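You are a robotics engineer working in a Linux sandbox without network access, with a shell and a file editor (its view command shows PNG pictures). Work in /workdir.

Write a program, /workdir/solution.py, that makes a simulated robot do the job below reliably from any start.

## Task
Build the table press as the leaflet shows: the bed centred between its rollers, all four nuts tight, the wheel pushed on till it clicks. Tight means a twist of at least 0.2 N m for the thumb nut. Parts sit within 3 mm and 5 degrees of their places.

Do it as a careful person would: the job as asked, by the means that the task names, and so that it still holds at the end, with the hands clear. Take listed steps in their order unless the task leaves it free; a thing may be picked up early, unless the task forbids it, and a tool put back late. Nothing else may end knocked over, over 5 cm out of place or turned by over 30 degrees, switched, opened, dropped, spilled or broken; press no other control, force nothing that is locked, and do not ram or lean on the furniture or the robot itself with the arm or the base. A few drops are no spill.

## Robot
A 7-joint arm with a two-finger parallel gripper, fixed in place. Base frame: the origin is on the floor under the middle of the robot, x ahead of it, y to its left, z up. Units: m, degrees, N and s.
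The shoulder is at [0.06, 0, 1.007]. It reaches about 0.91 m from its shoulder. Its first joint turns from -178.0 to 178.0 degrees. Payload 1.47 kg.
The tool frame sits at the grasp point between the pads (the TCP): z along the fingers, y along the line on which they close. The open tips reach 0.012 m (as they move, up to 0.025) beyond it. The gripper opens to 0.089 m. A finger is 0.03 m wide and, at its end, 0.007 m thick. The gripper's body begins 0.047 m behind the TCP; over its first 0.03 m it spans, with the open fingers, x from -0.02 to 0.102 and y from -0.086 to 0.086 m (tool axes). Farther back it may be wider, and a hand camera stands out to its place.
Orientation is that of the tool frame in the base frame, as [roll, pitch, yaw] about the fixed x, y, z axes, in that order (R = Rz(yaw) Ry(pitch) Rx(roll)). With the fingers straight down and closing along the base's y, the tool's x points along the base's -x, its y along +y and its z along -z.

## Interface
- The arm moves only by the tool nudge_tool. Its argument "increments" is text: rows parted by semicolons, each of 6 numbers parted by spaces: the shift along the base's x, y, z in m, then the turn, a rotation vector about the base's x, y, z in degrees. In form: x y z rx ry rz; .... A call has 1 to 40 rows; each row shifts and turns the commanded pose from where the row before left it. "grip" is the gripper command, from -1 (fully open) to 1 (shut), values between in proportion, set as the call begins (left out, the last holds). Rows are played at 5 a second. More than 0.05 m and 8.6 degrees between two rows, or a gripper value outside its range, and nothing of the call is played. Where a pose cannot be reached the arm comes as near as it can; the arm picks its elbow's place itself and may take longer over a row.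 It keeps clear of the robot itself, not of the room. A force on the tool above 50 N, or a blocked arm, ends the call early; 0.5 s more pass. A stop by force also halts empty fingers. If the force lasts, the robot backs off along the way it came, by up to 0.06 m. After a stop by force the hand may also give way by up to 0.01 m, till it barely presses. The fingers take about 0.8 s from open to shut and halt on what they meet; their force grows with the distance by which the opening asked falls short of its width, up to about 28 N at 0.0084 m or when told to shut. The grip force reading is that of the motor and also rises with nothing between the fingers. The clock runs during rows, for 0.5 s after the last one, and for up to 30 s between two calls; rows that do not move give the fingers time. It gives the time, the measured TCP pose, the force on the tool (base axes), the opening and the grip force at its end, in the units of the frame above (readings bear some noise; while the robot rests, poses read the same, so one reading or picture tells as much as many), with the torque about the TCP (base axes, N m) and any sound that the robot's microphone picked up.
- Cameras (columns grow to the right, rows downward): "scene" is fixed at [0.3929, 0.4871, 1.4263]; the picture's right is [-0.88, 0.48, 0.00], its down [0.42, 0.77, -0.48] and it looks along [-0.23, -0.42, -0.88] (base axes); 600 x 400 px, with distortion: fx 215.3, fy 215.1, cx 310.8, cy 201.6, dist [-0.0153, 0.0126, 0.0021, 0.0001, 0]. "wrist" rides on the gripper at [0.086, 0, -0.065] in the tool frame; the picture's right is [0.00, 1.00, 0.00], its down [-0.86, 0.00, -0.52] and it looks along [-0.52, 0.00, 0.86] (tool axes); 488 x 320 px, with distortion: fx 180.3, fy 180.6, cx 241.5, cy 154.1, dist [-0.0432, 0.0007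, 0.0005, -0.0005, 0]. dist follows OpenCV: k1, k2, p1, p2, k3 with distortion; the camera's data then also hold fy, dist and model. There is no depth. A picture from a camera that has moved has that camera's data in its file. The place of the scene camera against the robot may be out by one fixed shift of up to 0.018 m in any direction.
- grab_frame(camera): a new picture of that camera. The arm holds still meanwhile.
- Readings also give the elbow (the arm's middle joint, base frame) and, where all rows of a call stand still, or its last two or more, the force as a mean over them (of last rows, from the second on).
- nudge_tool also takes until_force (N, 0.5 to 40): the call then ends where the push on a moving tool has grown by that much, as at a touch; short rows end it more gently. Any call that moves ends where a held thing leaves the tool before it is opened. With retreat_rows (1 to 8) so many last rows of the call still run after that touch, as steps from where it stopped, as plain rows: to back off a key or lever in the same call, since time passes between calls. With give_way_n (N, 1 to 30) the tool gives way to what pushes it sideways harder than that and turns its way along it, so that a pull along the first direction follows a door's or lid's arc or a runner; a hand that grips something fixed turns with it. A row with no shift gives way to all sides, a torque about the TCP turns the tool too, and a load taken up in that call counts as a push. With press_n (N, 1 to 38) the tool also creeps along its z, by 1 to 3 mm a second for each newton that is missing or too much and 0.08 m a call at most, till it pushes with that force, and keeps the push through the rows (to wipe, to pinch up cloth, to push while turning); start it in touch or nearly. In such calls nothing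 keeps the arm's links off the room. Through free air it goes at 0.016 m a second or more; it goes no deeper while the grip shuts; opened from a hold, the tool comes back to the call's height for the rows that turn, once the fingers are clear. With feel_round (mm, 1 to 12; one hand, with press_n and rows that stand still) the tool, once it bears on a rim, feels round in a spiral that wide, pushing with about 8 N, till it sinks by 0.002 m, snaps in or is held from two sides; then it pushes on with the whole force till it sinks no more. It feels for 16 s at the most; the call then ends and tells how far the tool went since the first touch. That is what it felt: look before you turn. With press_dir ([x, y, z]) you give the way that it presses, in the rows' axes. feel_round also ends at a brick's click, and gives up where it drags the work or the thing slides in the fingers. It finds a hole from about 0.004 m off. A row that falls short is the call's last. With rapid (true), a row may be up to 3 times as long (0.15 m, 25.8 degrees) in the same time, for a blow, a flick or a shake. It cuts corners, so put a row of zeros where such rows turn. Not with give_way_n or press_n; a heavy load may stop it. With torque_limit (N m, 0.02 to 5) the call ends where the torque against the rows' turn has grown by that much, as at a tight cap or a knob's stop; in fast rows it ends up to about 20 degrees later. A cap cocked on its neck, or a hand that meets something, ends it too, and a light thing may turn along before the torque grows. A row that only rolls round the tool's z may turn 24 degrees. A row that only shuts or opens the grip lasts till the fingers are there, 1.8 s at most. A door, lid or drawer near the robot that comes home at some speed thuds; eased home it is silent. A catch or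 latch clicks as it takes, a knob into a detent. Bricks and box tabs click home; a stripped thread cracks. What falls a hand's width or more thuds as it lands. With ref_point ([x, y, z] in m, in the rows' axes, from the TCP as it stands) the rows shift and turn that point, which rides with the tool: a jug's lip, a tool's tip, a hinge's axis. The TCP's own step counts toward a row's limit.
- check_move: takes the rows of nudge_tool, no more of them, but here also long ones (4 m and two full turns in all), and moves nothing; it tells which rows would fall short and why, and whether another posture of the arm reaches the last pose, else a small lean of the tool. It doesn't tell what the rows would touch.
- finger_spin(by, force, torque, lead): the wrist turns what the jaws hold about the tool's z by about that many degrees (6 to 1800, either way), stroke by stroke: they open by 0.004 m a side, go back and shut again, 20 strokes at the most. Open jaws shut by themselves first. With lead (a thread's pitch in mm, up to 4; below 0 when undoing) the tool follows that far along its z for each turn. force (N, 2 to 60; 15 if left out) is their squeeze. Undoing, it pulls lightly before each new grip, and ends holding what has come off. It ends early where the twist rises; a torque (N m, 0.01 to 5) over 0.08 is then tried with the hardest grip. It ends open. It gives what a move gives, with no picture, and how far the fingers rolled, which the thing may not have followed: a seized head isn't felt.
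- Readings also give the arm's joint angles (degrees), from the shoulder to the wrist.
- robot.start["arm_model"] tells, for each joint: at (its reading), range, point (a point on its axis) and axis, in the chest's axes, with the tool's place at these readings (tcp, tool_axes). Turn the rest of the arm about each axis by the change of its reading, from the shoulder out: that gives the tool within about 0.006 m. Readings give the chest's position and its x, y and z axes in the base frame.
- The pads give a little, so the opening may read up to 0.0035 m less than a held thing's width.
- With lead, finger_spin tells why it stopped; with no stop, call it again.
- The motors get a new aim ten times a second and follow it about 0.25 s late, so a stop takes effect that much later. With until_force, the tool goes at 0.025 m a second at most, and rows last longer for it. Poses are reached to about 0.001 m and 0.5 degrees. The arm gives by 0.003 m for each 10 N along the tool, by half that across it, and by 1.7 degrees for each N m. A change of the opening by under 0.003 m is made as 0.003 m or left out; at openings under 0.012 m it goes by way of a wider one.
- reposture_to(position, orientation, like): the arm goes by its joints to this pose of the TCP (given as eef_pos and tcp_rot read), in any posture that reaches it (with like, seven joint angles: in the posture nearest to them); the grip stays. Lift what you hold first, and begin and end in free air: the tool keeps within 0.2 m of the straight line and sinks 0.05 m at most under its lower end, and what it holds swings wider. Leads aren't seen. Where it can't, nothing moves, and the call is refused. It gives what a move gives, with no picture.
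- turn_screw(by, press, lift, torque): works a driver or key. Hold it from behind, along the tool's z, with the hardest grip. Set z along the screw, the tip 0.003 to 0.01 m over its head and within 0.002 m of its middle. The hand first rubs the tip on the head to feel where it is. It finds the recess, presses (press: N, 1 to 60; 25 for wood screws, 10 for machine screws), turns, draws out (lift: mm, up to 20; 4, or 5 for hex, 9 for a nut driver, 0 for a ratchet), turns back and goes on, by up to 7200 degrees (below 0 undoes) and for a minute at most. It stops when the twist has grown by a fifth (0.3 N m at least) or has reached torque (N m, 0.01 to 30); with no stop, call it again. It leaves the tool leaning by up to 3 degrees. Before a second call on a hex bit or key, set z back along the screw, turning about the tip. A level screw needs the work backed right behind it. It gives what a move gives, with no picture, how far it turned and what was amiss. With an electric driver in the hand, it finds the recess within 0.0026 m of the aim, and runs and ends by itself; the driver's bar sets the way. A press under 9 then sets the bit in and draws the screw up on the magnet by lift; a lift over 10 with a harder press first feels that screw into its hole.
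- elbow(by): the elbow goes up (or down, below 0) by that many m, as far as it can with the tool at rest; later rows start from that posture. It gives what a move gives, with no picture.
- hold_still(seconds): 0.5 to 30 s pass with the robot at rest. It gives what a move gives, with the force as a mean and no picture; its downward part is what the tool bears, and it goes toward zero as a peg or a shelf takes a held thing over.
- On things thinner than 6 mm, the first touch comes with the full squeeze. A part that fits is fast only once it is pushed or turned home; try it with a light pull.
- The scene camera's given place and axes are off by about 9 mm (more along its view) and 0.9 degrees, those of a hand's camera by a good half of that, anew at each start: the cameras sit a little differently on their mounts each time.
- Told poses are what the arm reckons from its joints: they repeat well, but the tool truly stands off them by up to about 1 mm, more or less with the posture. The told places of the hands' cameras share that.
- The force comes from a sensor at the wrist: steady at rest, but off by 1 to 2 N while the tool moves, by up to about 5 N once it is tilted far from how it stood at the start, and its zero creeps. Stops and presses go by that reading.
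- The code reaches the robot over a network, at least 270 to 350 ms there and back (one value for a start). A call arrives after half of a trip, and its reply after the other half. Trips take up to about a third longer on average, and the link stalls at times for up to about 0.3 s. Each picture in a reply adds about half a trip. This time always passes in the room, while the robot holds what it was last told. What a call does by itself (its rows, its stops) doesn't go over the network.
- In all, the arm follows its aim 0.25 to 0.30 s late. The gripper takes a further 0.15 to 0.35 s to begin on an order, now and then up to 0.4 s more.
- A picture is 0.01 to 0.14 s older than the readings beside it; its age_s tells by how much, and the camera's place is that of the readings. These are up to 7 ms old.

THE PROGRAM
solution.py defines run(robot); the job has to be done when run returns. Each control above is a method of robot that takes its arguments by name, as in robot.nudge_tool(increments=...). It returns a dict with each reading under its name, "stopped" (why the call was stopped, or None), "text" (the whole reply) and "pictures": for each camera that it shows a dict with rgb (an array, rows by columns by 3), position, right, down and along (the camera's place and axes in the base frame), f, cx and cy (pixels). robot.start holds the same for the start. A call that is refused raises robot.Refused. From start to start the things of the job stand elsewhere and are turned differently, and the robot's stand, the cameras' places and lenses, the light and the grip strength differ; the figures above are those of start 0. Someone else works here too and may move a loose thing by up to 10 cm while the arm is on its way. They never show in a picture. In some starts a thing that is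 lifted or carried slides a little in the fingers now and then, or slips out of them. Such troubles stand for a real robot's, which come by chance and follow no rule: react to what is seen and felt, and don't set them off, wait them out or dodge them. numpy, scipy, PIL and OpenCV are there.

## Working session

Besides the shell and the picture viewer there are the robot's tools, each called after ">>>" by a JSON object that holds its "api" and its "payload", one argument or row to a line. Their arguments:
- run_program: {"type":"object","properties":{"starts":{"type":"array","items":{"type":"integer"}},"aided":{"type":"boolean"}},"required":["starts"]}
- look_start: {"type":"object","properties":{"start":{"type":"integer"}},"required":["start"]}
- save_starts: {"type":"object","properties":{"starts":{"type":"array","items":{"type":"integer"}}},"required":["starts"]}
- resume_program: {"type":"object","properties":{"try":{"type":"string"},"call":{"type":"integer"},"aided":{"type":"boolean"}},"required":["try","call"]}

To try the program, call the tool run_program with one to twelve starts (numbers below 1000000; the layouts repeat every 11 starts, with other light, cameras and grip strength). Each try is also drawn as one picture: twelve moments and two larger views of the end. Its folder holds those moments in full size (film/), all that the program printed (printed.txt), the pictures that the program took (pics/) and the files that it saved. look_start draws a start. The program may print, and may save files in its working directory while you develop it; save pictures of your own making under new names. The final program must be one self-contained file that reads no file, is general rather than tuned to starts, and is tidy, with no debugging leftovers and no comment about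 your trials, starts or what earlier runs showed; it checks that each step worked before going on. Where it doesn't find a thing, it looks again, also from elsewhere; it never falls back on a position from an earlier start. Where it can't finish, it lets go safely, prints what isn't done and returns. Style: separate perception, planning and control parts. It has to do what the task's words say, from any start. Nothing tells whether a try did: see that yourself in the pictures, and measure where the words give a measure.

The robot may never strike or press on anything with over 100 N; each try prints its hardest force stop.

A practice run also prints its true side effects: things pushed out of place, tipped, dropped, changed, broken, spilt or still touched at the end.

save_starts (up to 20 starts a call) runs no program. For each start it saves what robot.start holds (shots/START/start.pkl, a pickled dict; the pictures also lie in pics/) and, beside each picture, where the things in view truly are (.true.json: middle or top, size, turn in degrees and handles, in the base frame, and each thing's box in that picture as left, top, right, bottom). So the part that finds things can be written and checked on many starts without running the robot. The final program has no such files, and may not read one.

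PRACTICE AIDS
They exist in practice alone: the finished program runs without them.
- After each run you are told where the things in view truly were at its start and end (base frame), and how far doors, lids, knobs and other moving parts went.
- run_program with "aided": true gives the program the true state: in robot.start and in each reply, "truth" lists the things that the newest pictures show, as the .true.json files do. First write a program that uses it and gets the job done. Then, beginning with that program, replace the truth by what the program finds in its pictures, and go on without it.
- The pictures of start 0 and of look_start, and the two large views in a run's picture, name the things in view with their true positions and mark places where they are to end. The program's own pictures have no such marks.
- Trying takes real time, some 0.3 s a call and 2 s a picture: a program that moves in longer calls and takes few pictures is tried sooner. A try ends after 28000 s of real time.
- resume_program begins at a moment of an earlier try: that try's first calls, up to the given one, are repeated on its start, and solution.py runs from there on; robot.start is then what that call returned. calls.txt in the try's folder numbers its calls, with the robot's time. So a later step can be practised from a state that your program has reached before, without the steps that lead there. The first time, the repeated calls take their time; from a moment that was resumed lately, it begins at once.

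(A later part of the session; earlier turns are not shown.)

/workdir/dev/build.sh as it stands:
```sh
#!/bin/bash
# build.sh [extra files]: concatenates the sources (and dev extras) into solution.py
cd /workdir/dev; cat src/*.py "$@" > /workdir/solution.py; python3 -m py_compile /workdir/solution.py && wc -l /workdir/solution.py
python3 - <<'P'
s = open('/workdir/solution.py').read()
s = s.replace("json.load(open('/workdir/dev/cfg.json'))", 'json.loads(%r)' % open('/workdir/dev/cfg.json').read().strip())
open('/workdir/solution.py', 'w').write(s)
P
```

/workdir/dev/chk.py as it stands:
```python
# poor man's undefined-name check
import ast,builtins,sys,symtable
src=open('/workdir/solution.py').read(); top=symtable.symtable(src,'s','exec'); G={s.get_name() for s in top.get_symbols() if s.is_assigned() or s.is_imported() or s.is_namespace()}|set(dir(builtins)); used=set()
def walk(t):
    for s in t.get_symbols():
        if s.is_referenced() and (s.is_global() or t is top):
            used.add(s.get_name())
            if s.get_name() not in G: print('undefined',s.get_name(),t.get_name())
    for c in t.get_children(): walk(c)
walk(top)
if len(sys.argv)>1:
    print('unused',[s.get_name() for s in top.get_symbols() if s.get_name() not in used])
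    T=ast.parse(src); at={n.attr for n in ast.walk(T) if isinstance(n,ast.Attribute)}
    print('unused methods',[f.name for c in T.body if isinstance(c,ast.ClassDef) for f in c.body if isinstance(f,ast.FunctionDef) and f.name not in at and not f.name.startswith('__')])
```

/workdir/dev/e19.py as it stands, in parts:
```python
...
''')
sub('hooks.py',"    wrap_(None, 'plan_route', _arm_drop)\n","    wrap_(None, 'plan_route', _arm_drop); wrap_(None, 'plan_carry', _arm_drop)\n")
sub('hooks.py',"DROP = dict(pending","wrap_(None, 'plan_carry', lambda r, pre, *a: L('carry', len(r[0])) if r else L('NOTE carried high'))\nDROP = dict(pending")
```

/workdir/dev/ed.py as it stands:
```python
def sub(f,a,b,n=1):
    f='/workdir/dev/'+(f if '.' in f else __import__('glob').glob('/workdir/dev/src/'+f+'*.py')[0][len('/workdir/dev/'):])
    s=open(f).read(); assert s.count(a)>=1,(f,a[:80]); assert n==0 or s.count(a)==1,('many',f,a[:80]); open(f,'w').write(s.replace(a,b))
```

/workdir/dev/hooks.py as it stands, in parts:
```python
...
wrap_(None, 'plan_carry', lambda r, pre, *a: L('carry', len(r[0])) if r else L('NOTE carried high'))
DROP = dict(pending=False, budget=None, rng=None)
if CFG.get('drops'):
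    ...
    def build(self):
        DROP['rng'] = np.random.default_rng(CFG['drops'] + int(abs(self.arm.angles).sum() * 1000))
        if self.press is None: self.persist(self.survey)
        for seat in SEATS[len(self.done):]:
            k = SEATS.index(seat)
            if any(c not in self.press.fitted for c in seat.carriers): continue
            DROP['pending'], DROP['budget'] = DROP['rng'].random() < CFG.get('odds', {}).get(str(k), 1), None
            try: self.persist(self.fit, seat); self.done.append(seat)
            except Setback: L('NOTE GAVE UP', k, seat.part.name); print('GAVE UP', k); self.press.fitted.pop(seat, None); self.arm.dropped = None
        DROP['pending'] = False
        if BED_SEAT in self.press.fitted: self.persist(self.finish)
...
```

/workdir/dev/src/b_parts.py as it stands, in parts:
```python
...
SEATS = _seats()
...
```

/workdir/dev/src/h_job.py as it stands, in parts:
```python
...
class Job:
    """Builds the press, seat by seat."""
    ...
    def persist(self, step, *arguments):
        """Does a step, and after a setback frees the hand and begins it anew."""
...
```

```bash
cd /workdir/dev; python3 - <<'P'
from ed import sub
sub('h_', """        if self.press is None:
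            self.persist(self.survey)
        for seat in SEATS[len(self.done):]:
""", """        self.persist(self.survey)
        for seat in SEATS:
""")
sub('hooks.py', "DROP = dict(pending=False", """def _build(self):
    if self.press is None: self.persist(self.survey)
    for seat in SEATS[len(self.done):]: self.persist(self.fit, seat); self.done.append(seat)
    self.persist(self.finish)
Job.build = _build
DROP = dict(pending=False""")
P
./build.sh; python3 chk.py x; cat src/a_geometry.py src/c_camera.py
```

```text
2580 /workdir/solution.py
unused ['run']
unused methods []
"""Builds the table press of the leaflet with a 7-joint arm and its wrist camera.

Layout of this file:
  1. geometry   - poses, solids and the shapes of the parts and of the hand
  2. perception - pictures in, poses out
  3. planning   - poses in, grasps and paths out
  4. control    - the only code that moves the robot
  5. the job    - the leaflet's steps, each one checked

Lengths are in metres, angles in degrees, poses are 4 x 4 matrices.
"""
import collections
import contextlib
import functools
import itertools
import re
from dataclasses import dataclass, field

import cv2
import numpy as np
from scipy import ndimage
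from scipy.spatial.transform import Rotation

# =============================================================================
# 1. Geometry
# =============================================================================

MM = 0.001
X, Y, Z = np.eye(3)


def unit(v):
    v = np.asarray(v, float)
    return v / np.maximum(np.linalg.norm(v, axis=-1, keepdims=True), 1e-12)


def pose(axes=np.eye(3), origin=(0, 0, 0)):
    t = np.eye(4)
    t[:3, :3], t[:3, 3] = axes, origin
    return t


def shift(*offset):
    return pose(origin=np.ravel(offset))


def turn(axis, degrees, about=(0, 0, 0)):
    axes = cv2.Rodrigues(unit(axis) * np.radians(degrees))[0]
    return pose(axes, about - axes @ np.asarray(about, float))


def inverse(t):
    return np.linalg.inv(t)


def carry(t, points):
    return np.asarray(points) @ t[:3, :3].T + t[:3, 3]


def rotation_vector(axes):
    return Rotation.from_matrix(axes[:3, :3]).as_rotvec()


def twist(step, about=(0, 0, 0)):
    """The motion that shifts by step[:3] and turns by step[3:] (radians) about a point."""
    return shift(step[:3]) @ turn(step[3:], np.degrees(np.linalg.norm(step[3:])), about)


def distance(a, b):
    return float(np.linalg.norm(a[:3, 3] - b[:3, 3]))


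def angle(a, b):
    return float(np.degrees(np.linalg.norm(rotation_vector(a[:3, :3].T @ b[:3, :3]))))


def angle_of(u, v):
    return float(np.degrees(np.arccos(np.clip(unit(u) @ unit(v), -1, 1))))


def aligning(u, v, about=(0, 0, 0)):
    """The least turn that takes the direction u to v."""
    axis = np.cross(u, v)
    if np.linalg.norm(axis) < 1e-9:
        axis = np.cross(u, X if abs(unit(u)[0]) < 0.9 else Y)
    return turn(axis, angle_of(u, v), about)


def blend(a, b, share):
    axes = cv2.Rodrigues(share * rotation_vector(b[:3, :3] @ a[:3, :3].T))[0] @ a[:3, :3]
    return pose(axes, a[:3, 3] + share * (b[:3, 3] - a[:3, 3]))


def straight(start, goal, step, degrees=3):
    """Poses on the straight way from one to another, without the first."""
    count = int(max(distance(start, goal) / step, angle(start, goal) / degrees)) + 1
    return [blend(start, goal, (k + 1) / count) for k in range(count)]


def heading(v):
    return float(np.degrees(np.arctan2(v[1], v[0])))


def batches(rows, size=4000):
    return np.array_split(rows, len(rows) // size + 1)


def wrap(degrees):
    return (degrees + 180) % 360 - 180


BOX, ROD, BALL = range(3)


class Solids:
    """A set of boxes, rods (along their own z) and balls."""

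    def __init__(self, kind=(), centre=(), axes=(), half=()):
        self.kind = np.array(kind, int)
        self.centre = np.reshape(centre, (-1, 3))
        self.axes = np.reshape(axes, (-1, 3, 3))
        self.half = np.reshape(half, (-1, 3))

    def __len__(self):
        return len(self.kind)

    def __getitem__(self, which):
        return Solids(self.kind[which], self.centre[which], self.axes[which], self.half[which])

    def __add__(self, other):
        return joined([self, other])

    def at(self, t):
        return Solids(self.kind, carry(t, self.centre), t[:3, :3] @ self.axes, self.half)

    def at_each(self, poses):
        centres = np.einsum('pij,sj->psi', poses[:, :3, :3], self.centre) + poses[:, None, :3, 3]
        count = len(poses)
        return Solids(np.tile(self.kind, count), centres, poses[:, None, :3, :3] @ self.axes, np.tile(self.half, (count, 1)))

    def boxed(self):
        """The same solids with each thick rod as the four slabs of an octagon."""
        thick = (self.kind == ROD) & (self.half[:, 0] > 9 * MM)
        rods = self[thick]
        return self[~thick] + joined(
            Solids(rods.kind * 0, rods.centre, rods.axes @ turn(Z, a)[:3, :3], rods.half * [1, 0.415, 1])
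            for a in (0, 45, 90, 135))

    def grown(self, by):
        return Solids(self.kind, self.centre, self.axes, self.half + by)

    def extent(self, direction):
        """How far the solids reach along a direction."""
        d = direction @ self.axes
        boxes = (np.abs(d) * self.half).sum(1)
        rods = np.hypot(d[:, 0], d[:, 1]) * self.half[:, 0] + np.abs(d[:, 2]) * self.half[:, 2]
        return float((self.centre @ direction + np.choose(self.kind, [boxes, rods, self.half[:, 0]])).max())

    def cross(self, starts, ends):
        """Which segments (rows) pass through which solids (columns)."""
        ways, centres = ends - starts, self.centre.T
        ahead = ways @ centres - (ways * starts).sum(1)[:, None]
        length = (ways * ways).sum(1)[:, None] + 1e-30
        share = np.clip(ahead / length, 0, 1)
        apart = (starts * starts).sum(1)[:, None] - 2 * starts @ centres + (centres * centres).sum(0)
        crossed = apart - share * (2 * ahead - share * length) < (self.half * self.half).sum(1)
        i, j = np.nonzero(crossed)
        axes, half, kind = self.axes[j], self.half[j].T, self.kind[j]
        o, d = (np.einsum('ni,nij->jn', v, axes) for v in (starts[i] - self.centre[j], ways[i]))
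        d = np.where(np.abs(d) < 1e-12, 1e-12, d)
        a, b = (-half - o) / d, (half - o) / d
        enter, leave = np.minimum(a, b).max(0, initial=0), np.maximum(a, b).min(0, initial=1)
        curved = np.array([kind != BOX, kind != BOX, kind == BALL])
        dd, od, oo = ((u * v * curved).sum(0) for u, v in ((d, d), (o, d), (o, o)))
        span = np.sqrt(np.maximum(od ** 2 - dd * (oo - half[0] ** 2), 0))
        within = np.maximum(enter * dd, -od - span) < np.minimum(leave * dd, -od + span)
        crossed[i, j] = np.where(kind == BOX, enter < leave, within)
        return crossed

    def hide(self, points, eye):
        """Which points can't be seen from the eye."""
        return np.concatenate([self.cross(batch, eye).any(1) for batch in batches(points)])

    def contain(self, points):
        return np.concatenate([self.cross(batch, batch + 1e-7).any(1) for batch in batches(points)])

    def gaps(self, other, enough=0.03):
        """For each solid, the room (up to `enough`) that its box leaves to the other boxes."""
        local = (self.centre @ np.hstack([*other.axes, np.zeros((3, 0))])).reshape(len(self), len(other), 3)
        outside = np.maximum(np.abs(local - np.einsum('bi,bij->bj', other.centre, other.axes)) - other.half, 0)
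        near = (np.linalg.norm(self.half, axis=1) + enough) ** 2
        i, j = np.nonzero(np.einsum('abj,abj->ab', outside, outside) < near[:, None])
        r = np.swapaxes(self.axes[i], 1, 2) @ other.axes[j]
        t = np.einsum('nji,nj->ni', self.axes[i], other.centre[j] - self.centre[i])
        q, a, b = np.abs(r), self.half[i], other.half[j]
        own_faces = np.abs(t) - a - np.einsum('nik,nk->ni', q, b)
        other_faces = np.abs(np.einsum('ni,nik->nk', t, r)) - b - np.einsum('nik,ni->nk', q, a)
        u, v = [1, 2, 0], [2, 0, 1]
        edges = (np.abs(t[:, v, None] * r[:, u] - t[:, u, None] * r[:, v])
                 - a[:, u, None] * q[:, v] - a[:, v, None] * q[:, u]
                 - b[:, None, u] * q[:, :, v] - b[:, None, v] * q[:, :, u])
        sine = np.sqrt(np.maximum(1 - r * r, 0))
        edges = np.where(sine > 0.01, edges / np.maximum(sine, 0.01), -1).reshape(-1, 9)
        room = np.full(len(self), float(enough))
        np.minimum.at(room, i, np.hstack([own_faces, other_faces, edges]).max(1))
        return room


def joined(sets):
    sets = [Solids(), *sets]
    return Solids(*(np.concatenate([getattr(s, name) for s in sets]) for name in ('kind', 'centre', 'axes', 'half')))


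def box(x, y, z):
    """A box from three spans in mm; a single number is a width about zero."""
    spans = np.array([(-s / 2, s / 2) if np.isscalar(s) else s for s in (x, y, z)], float) * MM
    return Solids([BOX], spans.mean(1), np.eye(3), np.abs(spans[:, 1] - spans[:, 0]) / 2)


def rod(start, end, diameter):
    """A rod between two points, in mm."""
    start, end = np.array(start) * MM, np.array(end) * MM
    half = [diameter * MM / 2, diameter * MM / 2, np.linalg.norm(end - start) / 2]
    return Solids([ROD], (start + end) / 2, aligning(Z, end - start)[:3, :3], half)


def ball(centre, diameter):
    return Solids([BALL], np.array(centre) * MM, np.eye(3), [diameter * MM / 2] * 3)


def spread(half, spacing):
    """Evenly spread places from -half to half, without the ends."""
    count = max(1, int(2 * half / spacing + 0.37))
    return ((np.arange(count) + 0.5) / count * 2 - 1) * half


def ring(radius, spacing):
    a = spread(np.pi, min(spacing / radius, 0.5))
    return np.c_[np.cos(a), np.sin(a), 0 * a]


class Shape:
    """Solids with holes, and the lines along which a picture of them shows edges."""

    def __init__(self, solids, holes=(), spacing=2):
        self.solids, self.holes, self.spacing = joined(solids), joined(holes), spacing * MM
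        edges = [self._creases(self.solids[[i]]) for i in range(len(self.solids))]
        edges += [self._creases(self.holes[[i]], hollow=True) for i in range(len(self.holes))]
        points, one, other = np.concatenate(edges, axis=1)
        seam = (self.solids.contain(points + (one - other) * 0.1 * MM)
                | self.solids.contain(points + (other - one) * 0.1 * MM))
        seam &= ~self.holes.grown(0.2 * MM).contain(points)
        self.creases = points[~seam], one[~seam], other[~seam]
        low, high = (s * np.array([self.solids.extent(s * a) for a in (X, Y, Z)]) for s in (-1, 1))
        self.middle, self.radius = (low + high) / 2, np.linalg.norm(high - low) / 2
        self.centroid = np.average(self.solids.centre, axis=0, weights=self.solids.half.prod(1))

    def _creases(self, solid, hollow=False):
        """Points on a solid's sharp edges, with the normals of the two faces that meet there."""
        half, rows = solid.half[0], [np.zeros((3, 0, 3))]
        if solid.kind[0] == BOX:
            for k, s, t in itertools.product(range(3), (-1, 1), (-1, 1)):
                along, one, other = np.roll(np.eye(3), -k, axis=0) * [[1], [s], [t]]
                points = np.outer(spread(half[k], self.spacing), along) + (one + other) * half
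                rows.append(np.broadcast_arrays(points, one, other))
        elif solid.kind[0] == ROD:
            out = ring(half[0], self.spacing)
            for end in (Z, -Z):
                rows.append(np.broadcast_arrays((out + end) * half, end, end if hollow else out))
        creases = np.concatenate(rows, axis=1) @ solid.axes[0].T
        creases[0] += solid.centre[0]
        return creases

    def lines(self, eye):
        """Edge points as seen from an eye: places, directions, which face the eye, which are outline."""
        points, one, other = self.creases
        sight = unit(eye - points)
        a, b = (one * sight).sum(1), (other * sight).sum(1)
        along = np.cross(one, other)
        flat = np.linalg.norm(along, axis=1) < 0.5
        if flat.any():
            nearest = np.linalg.norm(points[flat, None] - self.holes.centre, axis=-1).argmin(1)
            along[flat] = unit(np.cross(one[flat], points[flat] - self.holes.centre[nearest]))
        rows = [(points, along, np.maximum(a, b) > 0.05, (np.minimum(a, b) < 0) | flat)]
        for kind, centre, axes, half in zip(*vars(self.solids).values()):
            if kind == BOX:
                continue
            axis, to_eye = axes[:, 2], eye - centre
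            if kind == ROD:
                to_eye = to_eye - axis * (to_eye @ axis)
            lean = min(half[0] / max(np.linalg.norm(to_eye), 1e-9), 1)
            if kind == ROD:
                steps = spread(half[2], self.spacing)
                sides = np.outer(np.repeat([1, -1], len(steps)), unit(np.cross(axis, to_eye)))
                middle, along = centre + np.outer(np.tile(steps, 2), axis), np.broadcast_to(axis, sides.shape)
            else:
                sides = ring(half[0], self.spacing) @ aligning(Z, to_eye)[:3, :3].T
                middle, along = centre, unit(np.cross(to_eye, sides))
            points = middle + half[0] * (lean * unit(to_eye) + np.sqrt(1 - lean ** 2) * sides)
            rows.append((points, along, np.full(len(points), lean < 1), np.ones(len(points), bool)))
        return tuple(np.concatenate(column) for column in zip(*rows))

    def seen_lines(self, eye):
        points, along, facing, outline = self.lines(eye)
        seen = np.flatnonzero(facing)
        lifted = points[seen] + unit(eye - points[seen]) * 0.3 * MM
        seen = seen[~self.solids.grown(-0.1 * MM).hide(lifted, eye)]
        return points[seen], along[seen], outline[seen], seen

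# =============================================================================
# 2. Perception
# =============================================================================


BENCH_TONE = np.array([-0.1, -0.13, 0.05])

# A colour is a range of brightness and a stretch of tints (log red/green, log green/blue) with a tolerance.
COLOURS = {
    'any': ((-9, 9), (-1, -1), (1, 1), 9),
    'bench': ((-0.7, 0.6), (-0.14, 0.045), (-0.11, 0.06), 0.03),
    'grey': ((-0.3, 0.4), (-0.04, -0.07), (-0.03, -0.055), 0.03),
    'black': ((-3.0, -0.45), (-0.03, -0.07), (0.02, -0.01), 0.045),
    'steel': ((-0.3, 1.5), (-0.04, -0.09), (0.02, 0.03), 0.035),
    'felt': ((0.35, 1.5), (-0.01, 0.015), (0.04, 0.08), 0.03),
    'white': ((0.25, 1.5), (0.0, -0.02), (0.01, 0.01), 0.04),
    'wood': ((-0.6, 0.8), (0.12, 0.19), (0.16, 0.26), 0.05),
    'label': ((-0.8, 0.9), (0.06, 0.12), (0.3, 0.8), 0.07),
    'brown': ((-0.8, 0.7), (0.09, -0.04), (0.4, 0.12), 0.04),
    'brass': ((-1.3, 1.0), (0.16, 0.5), (0.27, 0.95), 0.08),
    'green': ((-1.3, 0.6), (-0.42, 0.22), (-0.62, 0.32), 0.08),
    'red': ((-1.2, 0.6), (0.75, 0.08), (1.15, 0.18), 0.14),
}


class Mount:
    """The wrist camera: its place on the hand, as told and as calibrated, and its white balance."""

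    def __init__(self, told):
        self.told, self.place = told, told.copy()
        self.neutral = np.zeros(3)

    def balance(self, views):
        """Takes the brightest things as white at first, then settles on the tint and brightness of the bench top."""
        tones = np.concatenate([view.tones[:view.size[1] // 2:3, ::3].reshape(-1, 3) for view in views])
        high, top = np.percentile(tones[:, 0], [95, 99.5])
        self.neutral = np.median(tones[(tones[:, 0] > high) & (tones[:, 0] < top)], axis=0)
        for tolerance in (0.06, 0.04, 0.03):
            bench = tones[np.linalg.norm((tones - self.neutral - BENCH_TONE)[:, 1:], axis=1) < tolerance]
            if len(bench) > 500:
                self.neutral = np.median(bench, axis=0) - BENCH_TONE


def camera_pose(picture):
    axes = Rotation.from_matrix(np.c_[picture['right'], picture['down'], picture['along']])
    return pose(axes.as_matrix(), picture['position'])


class View:
    """One picture of the wrist camera, with the hand and its load as they stood."""

    def __init__(self, picture, mount, position, opening, load=Solids()):
        self.mount = mount
        self.tool = pose((camera_pose(picture) @ inverse(mount.told))[:3, :3], position)
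        self.hand, self.load = hand_in_view(opening).at(self.tool), load.at(self.tool)
        self.focal = np.array([picture['f'], picture['fy']])
        self.centre = np.array([picture['cx'], picture['cy']])
        self.distortion = np.array(picture['dist'], float)
        self.rgb = np.asarray(picture['rgb'], np.float32)
        self.size = np.array(self.rgb.shape[1::-1])
        tone = cv2.GaussianBlur(self.rgb, (0, 0), 0.6)
        red, green, blue = np.moveaxis(np.log(tone + 40), -1, 0)
        self.contrast = np.dstack([(red + 2 * green + blue) / 4, 1.5 * (red - green), green - blue])
        red, green, blue = np.moveaxis(np.log(tone + 8), -1, 0)
        self.tones = np.dstack([(red + green + blue) / 3, red - green, green - blue])
        self._fields = {}

    def likeness(self, colour, pixels):
        """How well (0 to 1) some pixels match a colour."""
        (dark, bright), start, end, tolerance = COLOURS[colour]
        tones = sample(self.tones, pixels) - self.mount.neutral
        tint, stretch = tones[..., 1:] - start, np.subtract(end, start)
        off = tint - np.clip(tint @ stretch / (stretch @ stretch), 0, 1)[..., None] * stretch
        shade = tones[..., 0] - np.clip(tones[..., 0], dark, bright)
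        return np.exp(-0.5 * ((off * off).sum(-1) / tolerance ** 2 + (shade / 0.12) ** 2))

    def past_hand(self, pixels):
        """Which pixels lie in the picture and look past the fingers."""
        if 'hand' not in self._fields:
            grid = np.stack(np.meshgrid(*(np.arange(0, n + 4, 4) for n in self.size)), -1)
            hidden = (self.hand + self.load).grown(2 * MM).hide(self.eye + 0.3 * self.rays(grid), self.eye)
            self._fields['hand'] = hidden.reshape(grid.shape[:2]).astype(np.float32)
        return self.inside(pixels) & (sample(self._fields['hand'], pixels / 4) < 0.1)

    def edge_field(self, blur):
        """Edge directions as doubled angles, so that clutter cancels out, smeared by `blur` pixels."""
        if 0 not in self._fields:
            gx, gy = (cv2.Sobel(self.contrast, -1, k, 1 - k, scale=1 / 8) for k in (1, 0))
            doubled = np.dstack([(gx * gx - gy * gy).sum(-1), 2 * (gx * gy).sum(-1)])
            self._fields[0] = doubled / (np.linalg.norm(doubled, axis=-1, keepdims=True) + 0.035 ** 2)
        level = max(1, round(blur))
        if level not in self._fields:
            self._fields[level] = cv2.GaussianBlur(self._fields[0], (0, 0), 0.8 * level) * (1 + 0.25 * level)
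        return self._fields[level]

    @property
    def camera(self):
        return self.tool @ self.mount.place

    @property
    def eye(self):
        return self.camera[:3, 3]

    def project(self, points):
        local = carry(inverse(self.camera), points)
        flat = local[..., :2] / np.maximum(local[..., 2:], 1e-4)
        x, y = flat[..., 0], flat[..., 1]
        k1, k2, p1, p2, _ = self.distortion
        r2 = np.minimum(x * x + y * y, 4)
        bent = flat * (1 + k1 * r2 + k2 * r2 * r2)[..., None]
        bent += np.stack([2 * p1 * x * y + p2 * (r2 + 2 * np.minimum(x * x, 4)),
                          2 * p2 * x * y + p1 * (r2 + 2 * np.minimum(y * y, 4))], -1).clip(-0.05, 0.05)
        return bent * self.focal + self.centre

    def rays(self, pixels):
        matrix = np.array([[self.focal[0], 0, self.centre[0]], [0, self.focal[1], self.centre[1]], [0, 0, 1]])
        flat = cv2.undistortPoints(np.array(pixels, float).reshape(-1, 1, 2), matrix, self.distortion)[:, 0]
        return unit(np.c_[flat, np.ones(len(flat))]) @ self.camera[:3, :3].T

    def inside(self, pixels, margin=3):
        return ((pixels >= margin) & (pixels <= self.size - 1 - margin)).all(-1)


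def sample(image, pixels):
    """The image's values at any array of (column, row) places."""
    flat = np.asarray(pixels, np.float32).reshape(-1, 2)
    padded = np.resize(flat, (len(flat) // 1024 + 1, 1024, 2))
    values = cv2.remap(image, padded[..., 0], padded[..., 1], cv2.INTER_LINEAR, borderMode=cv2.BORDER_REPLICATE)
    return values.reshape(-1, *image.shape[2:])[:len(flat)].reshape(pixels.shape[:-1] + image.shape[2:])


def edges_across(view, pixels, normals, reach):
    """The three strongest edges across each line element: offsets in pixels, and strengths."""
    steps = np.arange(-reach - 1, reach + 1.01, 0.5)
    places = pixels[:, None] + steps[:, None] * normals[:, None]
    along = normals[:, None, ::-1] * [-1, 1]
    left, middle, right = (sample(view.contrast, places + k * along) for k in (-1, 0, 1))
    profile = (left + middle + right) / 3
    across = np.linalg.norm(profile[:, 2:] - profile[:, :-2], axis=-1)
    slanted = np.linalg.norm(right - left, axis=-1)[:, 1:-1] / 2
    before, here, after = across[:, :-2], across[:, 1:-1], across[:, 2:]
    strength = np.where((here > before) & (here >= after), np.maximum(here - slanted[:, 1:-1], 0), 0)
    offset = steps[2:-2] + 0.25 * (after - before) / np.maximum(2 * here - before - after, 1e-9)
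    best = np.argsort(-strength, axis=1)[:, :3]
    return np.take_along_axis(offset, best, 1).clip(-reach, reach), np.take_along_axis(strength, best, 1)
```

```bash
cd /workdir/dev; cat src/e_find.py src/e_measure.py
```

```text
# ---- finding parts by colour ----

CELL = 0.004
FARTHEST = 0.98


@dataclass(eq=False)
class Thing:
    """A part in the room."""
    part: Part
    pose: np.ndarray
    score: float = 0.0

    @property
    def solids(self):
        return self.part.shape.solids.at(self.pose)

    @property
    def middle(self):
        return carry(self.pose, self.part.shape.middle)


def solids_of(things):
    return joined(thing.solids for thing in things)


def grid_round(spot, radius):
    steps = np.arange(-radius, radius + CELL, CELL)
    return np.stack(np.meshgrid(spot[0] + steps, spot[1] + steps), -1)


def at_height(grid, height):
    """The places of a grid, in one row, at a height over the bench."""
    return np.c_[grid.reshape(-1, 2), np.full(grid[..., 0].size, BENCH_HEIGHT + height)]


def colour_map(views, colour, cells, screen, doubt=0.3):
    """For places in the room, how far the views that show them agree on a colour."""
    total, count = np.zeros(len(cells)), np.zeros(len(cells))
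    for view in views:
        pixels = view.project(cells)
        seen = np.flatnonzero(view.past_hand(pixels))
        seen = seen[~screen.hide(cells[seen], view.eye)]
        total[seen] += view.likeness(colour, pixels[seen])
        count[seen] += 1
    return total / (count + doubt)


def inland(bare):
    """How far each cell lies inside the outline of the bare ones, or below zero outside it."""
    top = cv2.fillConvexPoly(np.zeros(bare.shape, np.uint8), cv2.convexHull(np.argwhere(bare)[:, ::-1].astype(np.int32)), 1)
    return CELL * (ndimage.distance_transform_edt(top) - ndimage.distance_transform_edt(1 - top))


class Room:
    """The bench top as the views show it, and the things found on it."""

    def __init__(self, views, things=()):
        self.things, self.clutter, self.cells = list(things), Solids(), grid_round((0, 0), FARTHEST)
        agreed = colour_map(views, 'bench', at_height(self.cells, 0), Solids()).reshape(self.cells.shape[:2])
        top = cv2.morphologyEx((agreed > 0.3).astype(np.uint8), cv2.MORPH_OPEN, np.ones((5, 5)))
        labels = cv2.connectedComponents(cv2.dilate(top, np.ones((17, 17))))[1]
        self.bare = (top > 0) & (labels == np.bincount(labels[top > 0], minlength=1).argmax())
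        self.inland = inland(self.bare)

    def all(self, *parts):
        return [thing for thing in self.things if thing.part in parts]

    def solids(self, *without):
        """Everything but some things or kinds of part."""
        return self.clutter + solids_of(thing for thing in self.things if thing not in without and thing.part not in without)

    def holds_twin(self, thing, *without):
        """Whether something of a thing's looks is already known to be in its very place."""
        return any(np.linalg.norm(other.middle - thing.middle) < min(0.6 * thing.part.shape.radius, 0.014)
                   or thing.solids.gaps(other.solids).min() < -8 * MM
                   for other in self.all(*look_alikes(thing.part)) if other not in without)

    def inside_edge(self, spots):
        """How far inside the bench's edge some spots lie."""
        return ndimage.map_coordinates(self.inland, (spots[..., 1::-1].reshape(-1, 2).T + FARTHEST) / CELL, order=1, cval=-1)


def colour_response(part, views, grid, room, up):
    """For each place of a grid, how well a patch of the part's colour there has the part's outline."""
    swatches = [part.swatches[part.colour].at(lying) for lying in lying_poses(part, [up])]
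    level = swatches[0].centre[:, 2].max()
    cells = at_height(grid, np.mean(part.heights) + level - BENCH_HEIGHT)
    agreed = colour_map(views, part.colour, cells, solids_of(room.all(LEAFLET))).astype(np.float32)
    some = np.flatnonzero(agreed > 0.05)
    taken = room.solids(BOARD).grown(2 * MM) + solids_of(room.all(LEAFLET)).grown(12 * MM)
    agreed[some[taken.contain(cells[some])]] = 0
    scale = max(1, part.shape.radius / 0.08) * MM
    near = grid_round((0, 0), CELL * round((part.shape.radius + 12 * scale) / CELL))
    flat = at_height(near, level - BENCH_HEIGHT)
    responses = []
    for swatch in swatches:
        inner, gap, rim = (swatch.grown(by * scale).contain(flat) for by in (1, 5, 12))
        kernel = inner / inner.sum() - (rim & ~gap) / (rim & ~gap).sum()
        responses.append(cv2.filter2D(agreed.reshape(grid.shape[:2]), -1, kernel.reshape(near.shape[:2])))
    return np.max(responses, axis=0)


def colour_spots(part, views, spot, radius, room, ups):
    """Likely places of a part on the bench within a radius of a spot, best first, with their likelihoods."""
    grid = grid_round(spot, radius + part.shape.radius)
    best = np.max([colour_response(part, views, grid, room, up) for up in ups], axis=0)
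    best[np.linalg.norm(grid - spot[:2], axis=-1) > radius] = 0
    while best.max() > 0.1:
        place = grid.reshape(-1, 2)[best.argmax()]
        if part is LEAFLET or (room.inside_edge(place)[0] > -0.015 and np.linalg.norm(place) < FARTHEST):
            yield place, float(best.max())
        best[np.linalg.norm(grid - place, axis=-1) < max(0.02, 0.4 * part.shape.radius)] = 0


def lattice(solids, share):
    """Three by three by three points in each solid, out to a share of its size."""
    steps = np.array(list(itertools.product((-share, 0, share), repeat=3)))
    return (solids.centre[:, None] + (steps * solids.half[:, None]) @ np.swapaxes(solids.axes, 1, 2)).reshape(-1, 3)


def colour_share(part, where, views, screen):
    """How well (0 to 1) the views show the part's colours where it would have them."""
    shares = []
    for colour, swatch in part.swatches.items():
        points, values = lattice(swatch.at(where), 0.55), []
        for view in views:
            pixels = view.project(points)
            seen = view.past_hand(pixels) & ~screen.hide(points, view.eye)
            values.extend(view.likeness(colour, pixels[seen]))
        shares.append(np.sum(values) / (len(values) + 2))
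    return float(np.mean(shares))


def views_of(point, views, screen, most=4):
    """The nearest views that show a point."""
    point = np.reshape(point, (1, 3))
    good = [view for view in views if view.past_hand(view.project(point))[0] and not screen.hide(point, view.eye)[0]]
    return sorted(good, key=lambda view: np.linalg.norm(view.eye - point))[:most]


def best_match(part, views, spot, window, screen, ups=None, keep=3):
    """The part at the pose near a spot that best explains the views' edges and colours."""
    found = [Thing(part, shift(spot[0], spot[1], BENCH_HEIGHT))]
    for guess in search(part, views, spot, window, screen, ups, keep):
        body, = fit([Body(part.shape, guess)], views, screen, (5, 3.5, 2.5))
        found.append(Thing(part, body.pose, body.support * np.sqrt(colour_share(part, body.pose, views, screen))))
    return max(found, key=lambda thing: thing.score)


def find(parts, count, views, spot, radius, room, any_way_up=False):
    """Up to `count` new things, each one of some like-coloured kinds of part, within a radius of a spot."""
    ups = {part: part.ups if any_way_up else part.ups[:part.usual_ups] for part in parts}
    first, screen, found = parts[0], room.solids(BOARD), []
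    for place, likelihood in itertools.islice(colour_spots(first, views, spot, radius, room, ups[first]), count + 4):
        if len(found) >= count and likelihood < 0.5 * found[count - 1].score:
            break
        near = views_of(np.r_[place, first.heights[-1] + 0.01], views, solids_of(room.all(LEAFLET)))
        window = max(0.01, 0.25 * first.shape.radius)
        for part in parts if len(near) > 1 else ():
            thing = best_match(part, near, place, window, screen, ups[part])
            if thing.score > 0.2 and (part is BOARD or thing.solids.gaps(screen).min() > -7 * MM):
                thing.score = (thing.score + likelihood) / 2
                found.append(thing)
        found.sort(key=lambda thing: -thing.score)
        found = [thing for k, thing in enumerate(found) if not any(
            np.linalg.norm(thing.middle - other.middle) < 0.8 * thing.part.shape.radius for other in found[:k])]
    return found[:count]


class ColourCloud:
    """How far the views agree on a colour, all through the free space over a stretch of the bench."""

    def __init__(self, colour, views, spot, radius, screen):
        across, up = np.arange(-radius, radius, CELL), np.arange(-CELL, 0.18, CELL)
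        grid = np.stack(np.meshgrid(spot[0] + across, spot[1] + across, BENCH_HEIGHT + CELL / 2 + up, indexing='ij'), -1)
        self.cells, self.values = grid.reshape(-1, 3), np.zeros(grid[..., 0].size)
        some = np.flatnonzero((colour_map(views, colour, self.cells, Solids()) > 0.2) & (self.cells[:, 2] > BENCH_HEIGHT))
        self.values[some] = colour_map(views, colour, self.cells[some], screen.grown(1.5 * MM), 1) ** 2
        self.field = ndimage.gaussian_filter(self.values.reshape(grid.shape[:3]), 0.6)

    def at(self, points):
        return ndimage.map_coordinates(self.field, np.moveaxis((points - self.cells[0]) / CELL, -1, 0), order=1)


def fill_colours(part, views, spot, radius, screen, count=2500):
    """Poses, any way up and at any height, in which a part fills out its colours round a spot; the best first."""
    random, patches = np.random.default_rng(0), []
    for colour, swatch in part.swatches.items():
        shell = lattice(swatch.grown(8 * MM), 1)
        shell = random.permutation(shell[~swatch.grown(6 * MM).contain(shell)])[:26]
        inner = random.permutation(lattice(swatch, 0.7))[:40]
        patches.append((ColourCloud(colour, views, spot, radius + part.shape.radius, screen), inner, shell))

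    def merits(turns, places):
        def mean(cloud, points):
            return cloud.at(places[:, None] + (points - part.shape.middle) @ turns.inv().as_matrix()).mean(1)
        return sum(mean(cloud, inner) - 0.7 * mean(cloud, shell) for cloud, inner, shell in patches)

    cloud = patches[0][0]
    odds = cloud.values ** 2 * (np.linalg.norm(cloud.cells[:, :2] - spot[:2], axis=1) < radius)
    if odds.max() < 0.02:
        return []
    turns, places = Rotation.from_quat(random.normal(size=(count, 4))), random.choice(cloud.cells, count, p=odds / odds.sum())
    best = merits(turns, places)
    for scale in np.geomspace(0.4, 0.04, 70):
        new_turns = Rotation.from_rotvec(scale * random.normal(size=(count, 3))) * turns
        new_places = places + 0.6 * scale * part.shape.radius * random.normal(size=(count, 3))
        new = merits(new_turns, new_places)
        better = np.flatnonzero(new > best - 0.015)
        if len(better):
            turns[better], places[better], best[better] = new_turns[better], new_places[better], new[better]
    return [pose(turns[k].as_matrix(), places[k]) @ shift(-part.shape.middle) for k in np.argsort(-best) if best[k] > 0.3 * best.max()]


def search_tumbled(part, views, spot, radius, screen, keep):
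    """The likeliest poses of a part that may lie anyhow, and on anything, within a radius of a spot."""
    offsets = 1.2 * fineness(part) * np.array(list(itertools.product(range(-2, 3), repeat=3)))
    poses = distinct(part, fill_colours(part, views, spot, radius, screen), 500, max(12, np.degrees(7 * MM / part.shape.radius)))
    return best_outlined(part, poses, offsets, views, screen, keep)


def search_level(part, views, middle, screen):
    """The likeliest poses of a part that lies level, at whatever height, with its middle near a point."""
    offsets = 1.2 * fineness(part) * np.array(list(itertools.product(range(-4, 5), repeat=3)))
    poses = [shift(middle - carry(lying, part.shape.middle)) @ lying for lying in lying_poses(part)]
    return best_outlined(part, poses, offsets, views, screen, len(part.ups) + 2)


def take_stock(room, views, kit):
    """Adds to the room whatever of a kit it lacks and the views show. Tells whether it is all there."""
    for parts, count in kit:
        lacking = count - len(room.all(*parts))
        if lacking > 0:
            room.things += find(parts, lacking, views, np.zeros(2), FARTHEST, room)
    for thing in room.all(LEAFLET, BOARD):
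        anchor(thing, views, room.solids(thing, BOARD))
    tell_apart(room)
    return all(len(room.all(*parts)) >= count for parts, count in kit)


def clutter(room, views):
    """Whatever else takes up much room on the bench, as a row of boxes."""
    places, known = at_height(room.cells, 0), room.solids()
    seen, bench = (colour_map(views, colour, places, known.grown(3 * MM), 1) for colour in ('any', 'bench'))
    covered = (seen > 0.6) & (bench < 0.08) & (room.inland.ravel() > 0) & ~known.grown(0.02).contain(places)
    patches = cv2.morphologyEx(covered.reshape(room.bare.shape).astype(np.uint8), cv2.MORPH_OPEN, np.ones((13, 13)))
    boxes = []
    for row in range(0, len(patches), 8):
        count, labels = cv2.connectedComponents(patches[row:row + 8])
        for cells in (room.cells[row:row + 8][labels == label] / MM for label in range(1, count)):
            boxes.append(box(*zip(cells.min(0) - 4, cells.max(0) + 4), (0, 70)))
    return joined(boxes).at(shift(BENCH_HEIGHT * Z))


def tell_apart(room):
    """From afar a block passes for a nut: of too many of one kind, the least convincing are of the other."""
    for part, other in ((NUT, BLOCK), (BLOCK, NUT)):
        wanted = sum(seat.part is part for seat in SEATS)
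        for thing in sorted(room.all(part), key=lambda thing: -thing.score)[wanted:]:
            thing.part, thing.pose, thing.score = other, shift(thing.middle - other.shape.middle), 0


# ---- measuring from close by ----

FAINTLY, SEEN, CLEARLY = 0.3, 0.42, 0.48        # shares of an outline that count as having seen a thing
ON_SEAT = (2.7 * MM, 3.2 * MM, 5)               # how far a part may seem off its seat: sideways, in height and in degrees


def on_bench(where):
    return pose(turn(Z, heading(where[:3, 0]))[:3, :3], [*where[:2, 3], BENCH_HEIGHT])


def calibrate(base, views, screen):
    """Finds the camera's true place on the hand together with the base's on the bench. Tells whether they agree."""
    mount = views[0].mount
    for reaches in ((18, 13, 9, 6, 4), (4, 3, 2.5)):
        body, = fit([Body(BASE.shape, on_bench(base.pose), (10, 10, 0.5, 0.3, 0.3, 5))], views, screen, reaches, calibrate=True)
        base.pose = body.pose
    if body.support < SEEN:
        mount.place = mount.told.copy()
    return body.support >= SEEN


def anchor(thing, views, screen):
    """Fits a thing that can only stand upright on the bench."""
    thing.pose = fit([Body(thing.part.shape, on_bench(thing.pose), (20, 20, 0.5, 0.1, 0.1, 5))], views, screen, (10, 7, 4, 2.5))[0].pose


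def at_rest(part, where):
    """The pose exactly level and on the bench or a board, if it is nearly so; or else None."""
    middle = carry(where, part.shape.middle)
    axis = where[:3, np.abs(where[2, :3]).argmax()]
    if part.round_about is X:
        level = aligning(where[:3, 0], where[:3, 0] * [1, 1, 0], middle) @ where
    else:
        level = aligning(axis * np.sign(axis[2]), Z, middle) @ where
    underside = -part.shape.solids.at(level).extent(-Z)
    drop = min((underside - height for height in part.heights), key=abs)
    if np.radians(angle(level, where)) * part.shape.radius < 1.4 * MM and abs(drop) < 2 * MM:
        return shift(-drop * Z) @ level
    return None


def measure(part, guess, views, screen):
    """A loose part, fitted to close views from a guess at its pose."""
    body, = fit([Body(part.shape, guess, (6, 6, 6, 12, 12, 12))], views, screen, (7, 4, 2.5))
    level = at_rest(part, body.pose)
    if level is not None:
        body, = fit([Body(part.shape, level, (3, 3, 0.6, 0.3, 0.3, 5))], views, screen, (2.5, 2.5))
    return Thing(part, body.pose, body.support * np.sqrt(colour_share(part, body.pose, views, screen)))


def sightings(part, views, spot, radius, room):
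    """Things that might be a part that has been moved or has fallen, within a radius of a spot; the likeliest first."""
    things, screen = find(look_alikes(part), 2, views, spot, radius, room, any_way_up=True), room.solids(BOARD)
    near = views_of(spot + 0.05 * Z, views, Solids(), 7)
    for guess in search_tumbled(part, near, spot, min(radius, 0.22), screen, 10):
        things.append(measure(part, guess, near, screen))
    return sorted((thing for thing in things if thing.score > 0.15 and not room.holds_twin(thing)), key=lambda thing: -thing.score)


def recognise(thing, views, room, fallen=False):
    """Settles what a thing is and how it lies, if close views show it about where it was thought to be."""
    screen, solid, radius = room.solids(thing, BOARD), BENCH + room.solids(thing).boxed(), thing.part.shape.radius
    found = []

    def weigh(part, guesses, odds=1.0):
        for guess in guesses:
            seen = measure(part, guess, views, screen)
            sunk = seen.solids.boxed().gaps(solid).min() < -4 * MM
            seen.score *= 0 if room.holds_twin(seen, thing) else 0.7 if sunk else 1
            found.append((seen.score * odds, seen))
        return max(found, key=lambda pair: pair[0])[1]

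    best = weigh(thing.part, [thing.pose])
    for part in look_alikes(thing.part):
        ups = part.ups if fallen else part.ups[:part.usual_ups]
        best = weigh(part, search(part, views, thing.middle, max(0.008, 0.3 * radius), screen, ups, len(ups) + 1))
    if fallen or best.score < CLEARLY:
        for part in look_alikes(thing.part):
            tumbled = search_tumbled(part, views, thing.middle, 0.01 + 0.6 * radius, screen, 6)
            if tumbled:
                weigh(part, tumbled, 0.85)
                best = weigh(part, search_level(part, views, carry(tumbled[0], part.shape.middle), screen), 0.95)
    if best.score > FAINTLY:
        thing.part, thing.pose, thing.score = best.part, best.pose, 1 + best.score
    return best.score > FAINTLY


def still_there(thing, view, room):
    """The thing's pose as one more view shows it, or None if it has gone from there."""
    body, = fit([Body(thing.part.shape, thing.pose, (0.5, 0.5, 0.5, 0.3, 0.3, 0.5))], [view], room.solids(thing, BOARD), (3, 2.5))
    return body.pose if body.support > min(SEEN, 0.7 * (thing.score - 1)) or body.count < 15 else None


def measure_held(part, expected, view, screen):
    """A part's pose in the tool's frame, where it was or else where it has clearly slid or swung to."""
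    swivel = part.shape.radius / 0.025                      # the long ones turn in the fingers more readily
    rolls = range(-24, 25, 6) if part is WHEEL else [0]     # and a round hub rolls between the pads
    slides = np.array([(x, 0, z) for x in range(-10, 11, 2) for z in range(-6, 19, 2)]) * MM

    def fitted(guess, play):
        return fit([Body(part.shape, guess, (play, 0.3, play, 0.6, play * swivel, 0.6), True)], [view], screen, (5, 3, 2.5))[0]

    def searched(turns, sags):
        guesses = []
        for turned, sag, rolled in itertools.product(turns, sags, rolls):
            guess = shift(sag * view.tool[2, :3] * [-1, 0, -1]) @ turn(Y, turned, PADS) @ expected @ turn(Z, rolled)
            scores = outline_scores(part.shape, view.tool @ guess, slides @ view.tool[:3, :3].T, [view], screen, 1.2 * MM, True)
            guesses.append((scores.max() - np.sqrt(abs(turned) + abs(rolled)) / 70, shift(slides[scores.argmax()]) @ guess))
        return max((fitted(guess, 1.5) for _, guess in sorted(guesses, key=lambda item: -item[0])[:5]), key=lambda body: body.support)

    best = fitted(expected, 0.45)
    for turns, sags in ((np.arange(-7, 8) * swivel, [0]), (range(-75, 76, 5), (0, 0.013, 0.026))):
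        slid = searched(turns, sags)
        if slid.support > best.support + 0.14:
            best = slid
        if best.support > FAINTLY or best.count < 30:
            break
    return best


class Press:
    """The base and the parts that have been put on it."""

    def __init__(self, base):
        self.base, self.fitted = base, {}

    @property
    def things(self):
        return [self.base, *self.fitted.values()]

    def way(self, seat):
        return self.base.pose[:3, :3] @ seat.way

    def target(self, seat):
        """Where a seat is, going by what carries it."""
        bases = [nearest_alike(carrier.part, self.fitted[carrier].pose, self.base.pose @ carrier.place) @ inverse(carrier.place)
                 for carrier in seat.carriers] or [self.base.pose]
        return blend(bases[0], bases[-1], 0.5) @ seat.place

    def bed_place(self):
        return nearest_alike(BED, self.base.pose @ BED_SEAT.place, self.fitted[BED_SEAT].pose)

    def bears(self, thing):
        return bool((np.abs(carry(inverse(self.base.pose), thing.middle)[:2]) < [0.1, 0.075]).all())

    def shape(self, without=None):
        placed = [(thing.part.shape, inverse(self.base.pose) @ thing.pose) for thing in self.things if thing is not without]
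        return Shape([shape.solids.at(t) for shape, t in placed], [shape.holes.at(t) for shape, t in placed], 2.5)

    def move_to(self, where):
        motion = where @ inverse(self.base.pose)
        for thing in self.things:
            thing.pose = motion @ thing.pose

    def follow(self, views, room, doubtful=None):
        """Fits the press as a whole, but for a doubtful part, to views. Tells whether they show it about where it was."""
        body = Body(self.shape(doubtful), on_bench(self.base.pose), (4, 4, 0.7, 0.2, 0.2, 2))
        fit([body], views, room.solids(*(thing for thing in self.things if thing is not doubtful), BOARD))
        seen = body.support > (FAINTLY + SEEN) / 2
        if seen:
            self.move_to(body.pose)
        return seen

    def find_again(self, views, room):
        """Searches views for the press after it has been moved. Tells whether it is found."""
        whole = Part('press', self.shape(), BASE.swatches, ONE_WAY, heights=BASE.heights)
        found = best_match(whole, views, self.base.middle, 0.12, room.solids(*self.things, BOARD))
        if found.score > 0.2:
            self.move_to(on_bench(found.pose))
        return found.score > 0.2

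    def sound(self, seat, views, room):
        """Finds how far along its way in the part on a seat has got. Tells how well the views show it."""
        thing, way = self.fitted[seat], self.way(seat)
        home = shift(-self.height(seat) * way) @ thing.pose
        offsets = np.outer(np.arange(-2 * MM, seat.entry + 3 * MM, MM), way)
        scores = outline_scores(seat.part.shape, home, offsets, views, room.solids(thing, BOARD), 1.2 * MM)
        found = []
        for guess in (thing.pose, shift(offsets[scores.argmax()]) @ home):
            thing.pose = guess
            found.append((self.refine(seat, views, room, 2), thing.pose))
        support, thing.pose = found[found[1][0] > found[0][0] + 0.05]
        return support

    def refine(self, seat, views, room, play):
        """Fits the part on a seat by itself, within a play (mm) of where it was. Tells how well the views show it."""
        thing = self.fitted[seat]
        swivel = np.degrees(play * MM / thing.part.shape.radius)
        body = Body(thing.part.shape, thing.pose, (play, play, play, swivel, swivel, swivel))
        fit([body], views, room.solids(thing, BOARD), (2.5 + play, 2.5))
        thing.pose = body.pose
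        return body.support

    def height(self, seat):
        return (self.fitted[seat].pose[:3, 3] - self.target(seat)[:3, 3]) @ self.way(seat)

    def misfit(self, seat):
        """How far the part on a seat is from where the leaflet has it: sideways and in height (m), and in degrees."""
        thing, wanted = self.fitted[seat], self.base.pose @ seat.place
        off = thing.middle - carry(wanted, seat.part.shape.middle)
        turned = angle_of(thing.pose[:3, 2], wanted[:3, 2]) if seat.part is WHEEL else mismatch(seat.part, thing.pose, wanted)[1]
        height = thing.middle[2] - carry(self.target(seat), seat.part.shape.middle)[2]
        return float(np.linalg.norm(off[:2])), float(abs(height)), turned

    def is_home(self, seat):
        return not np.greater(self.misfit(seat), ON_SEAT).any()
```

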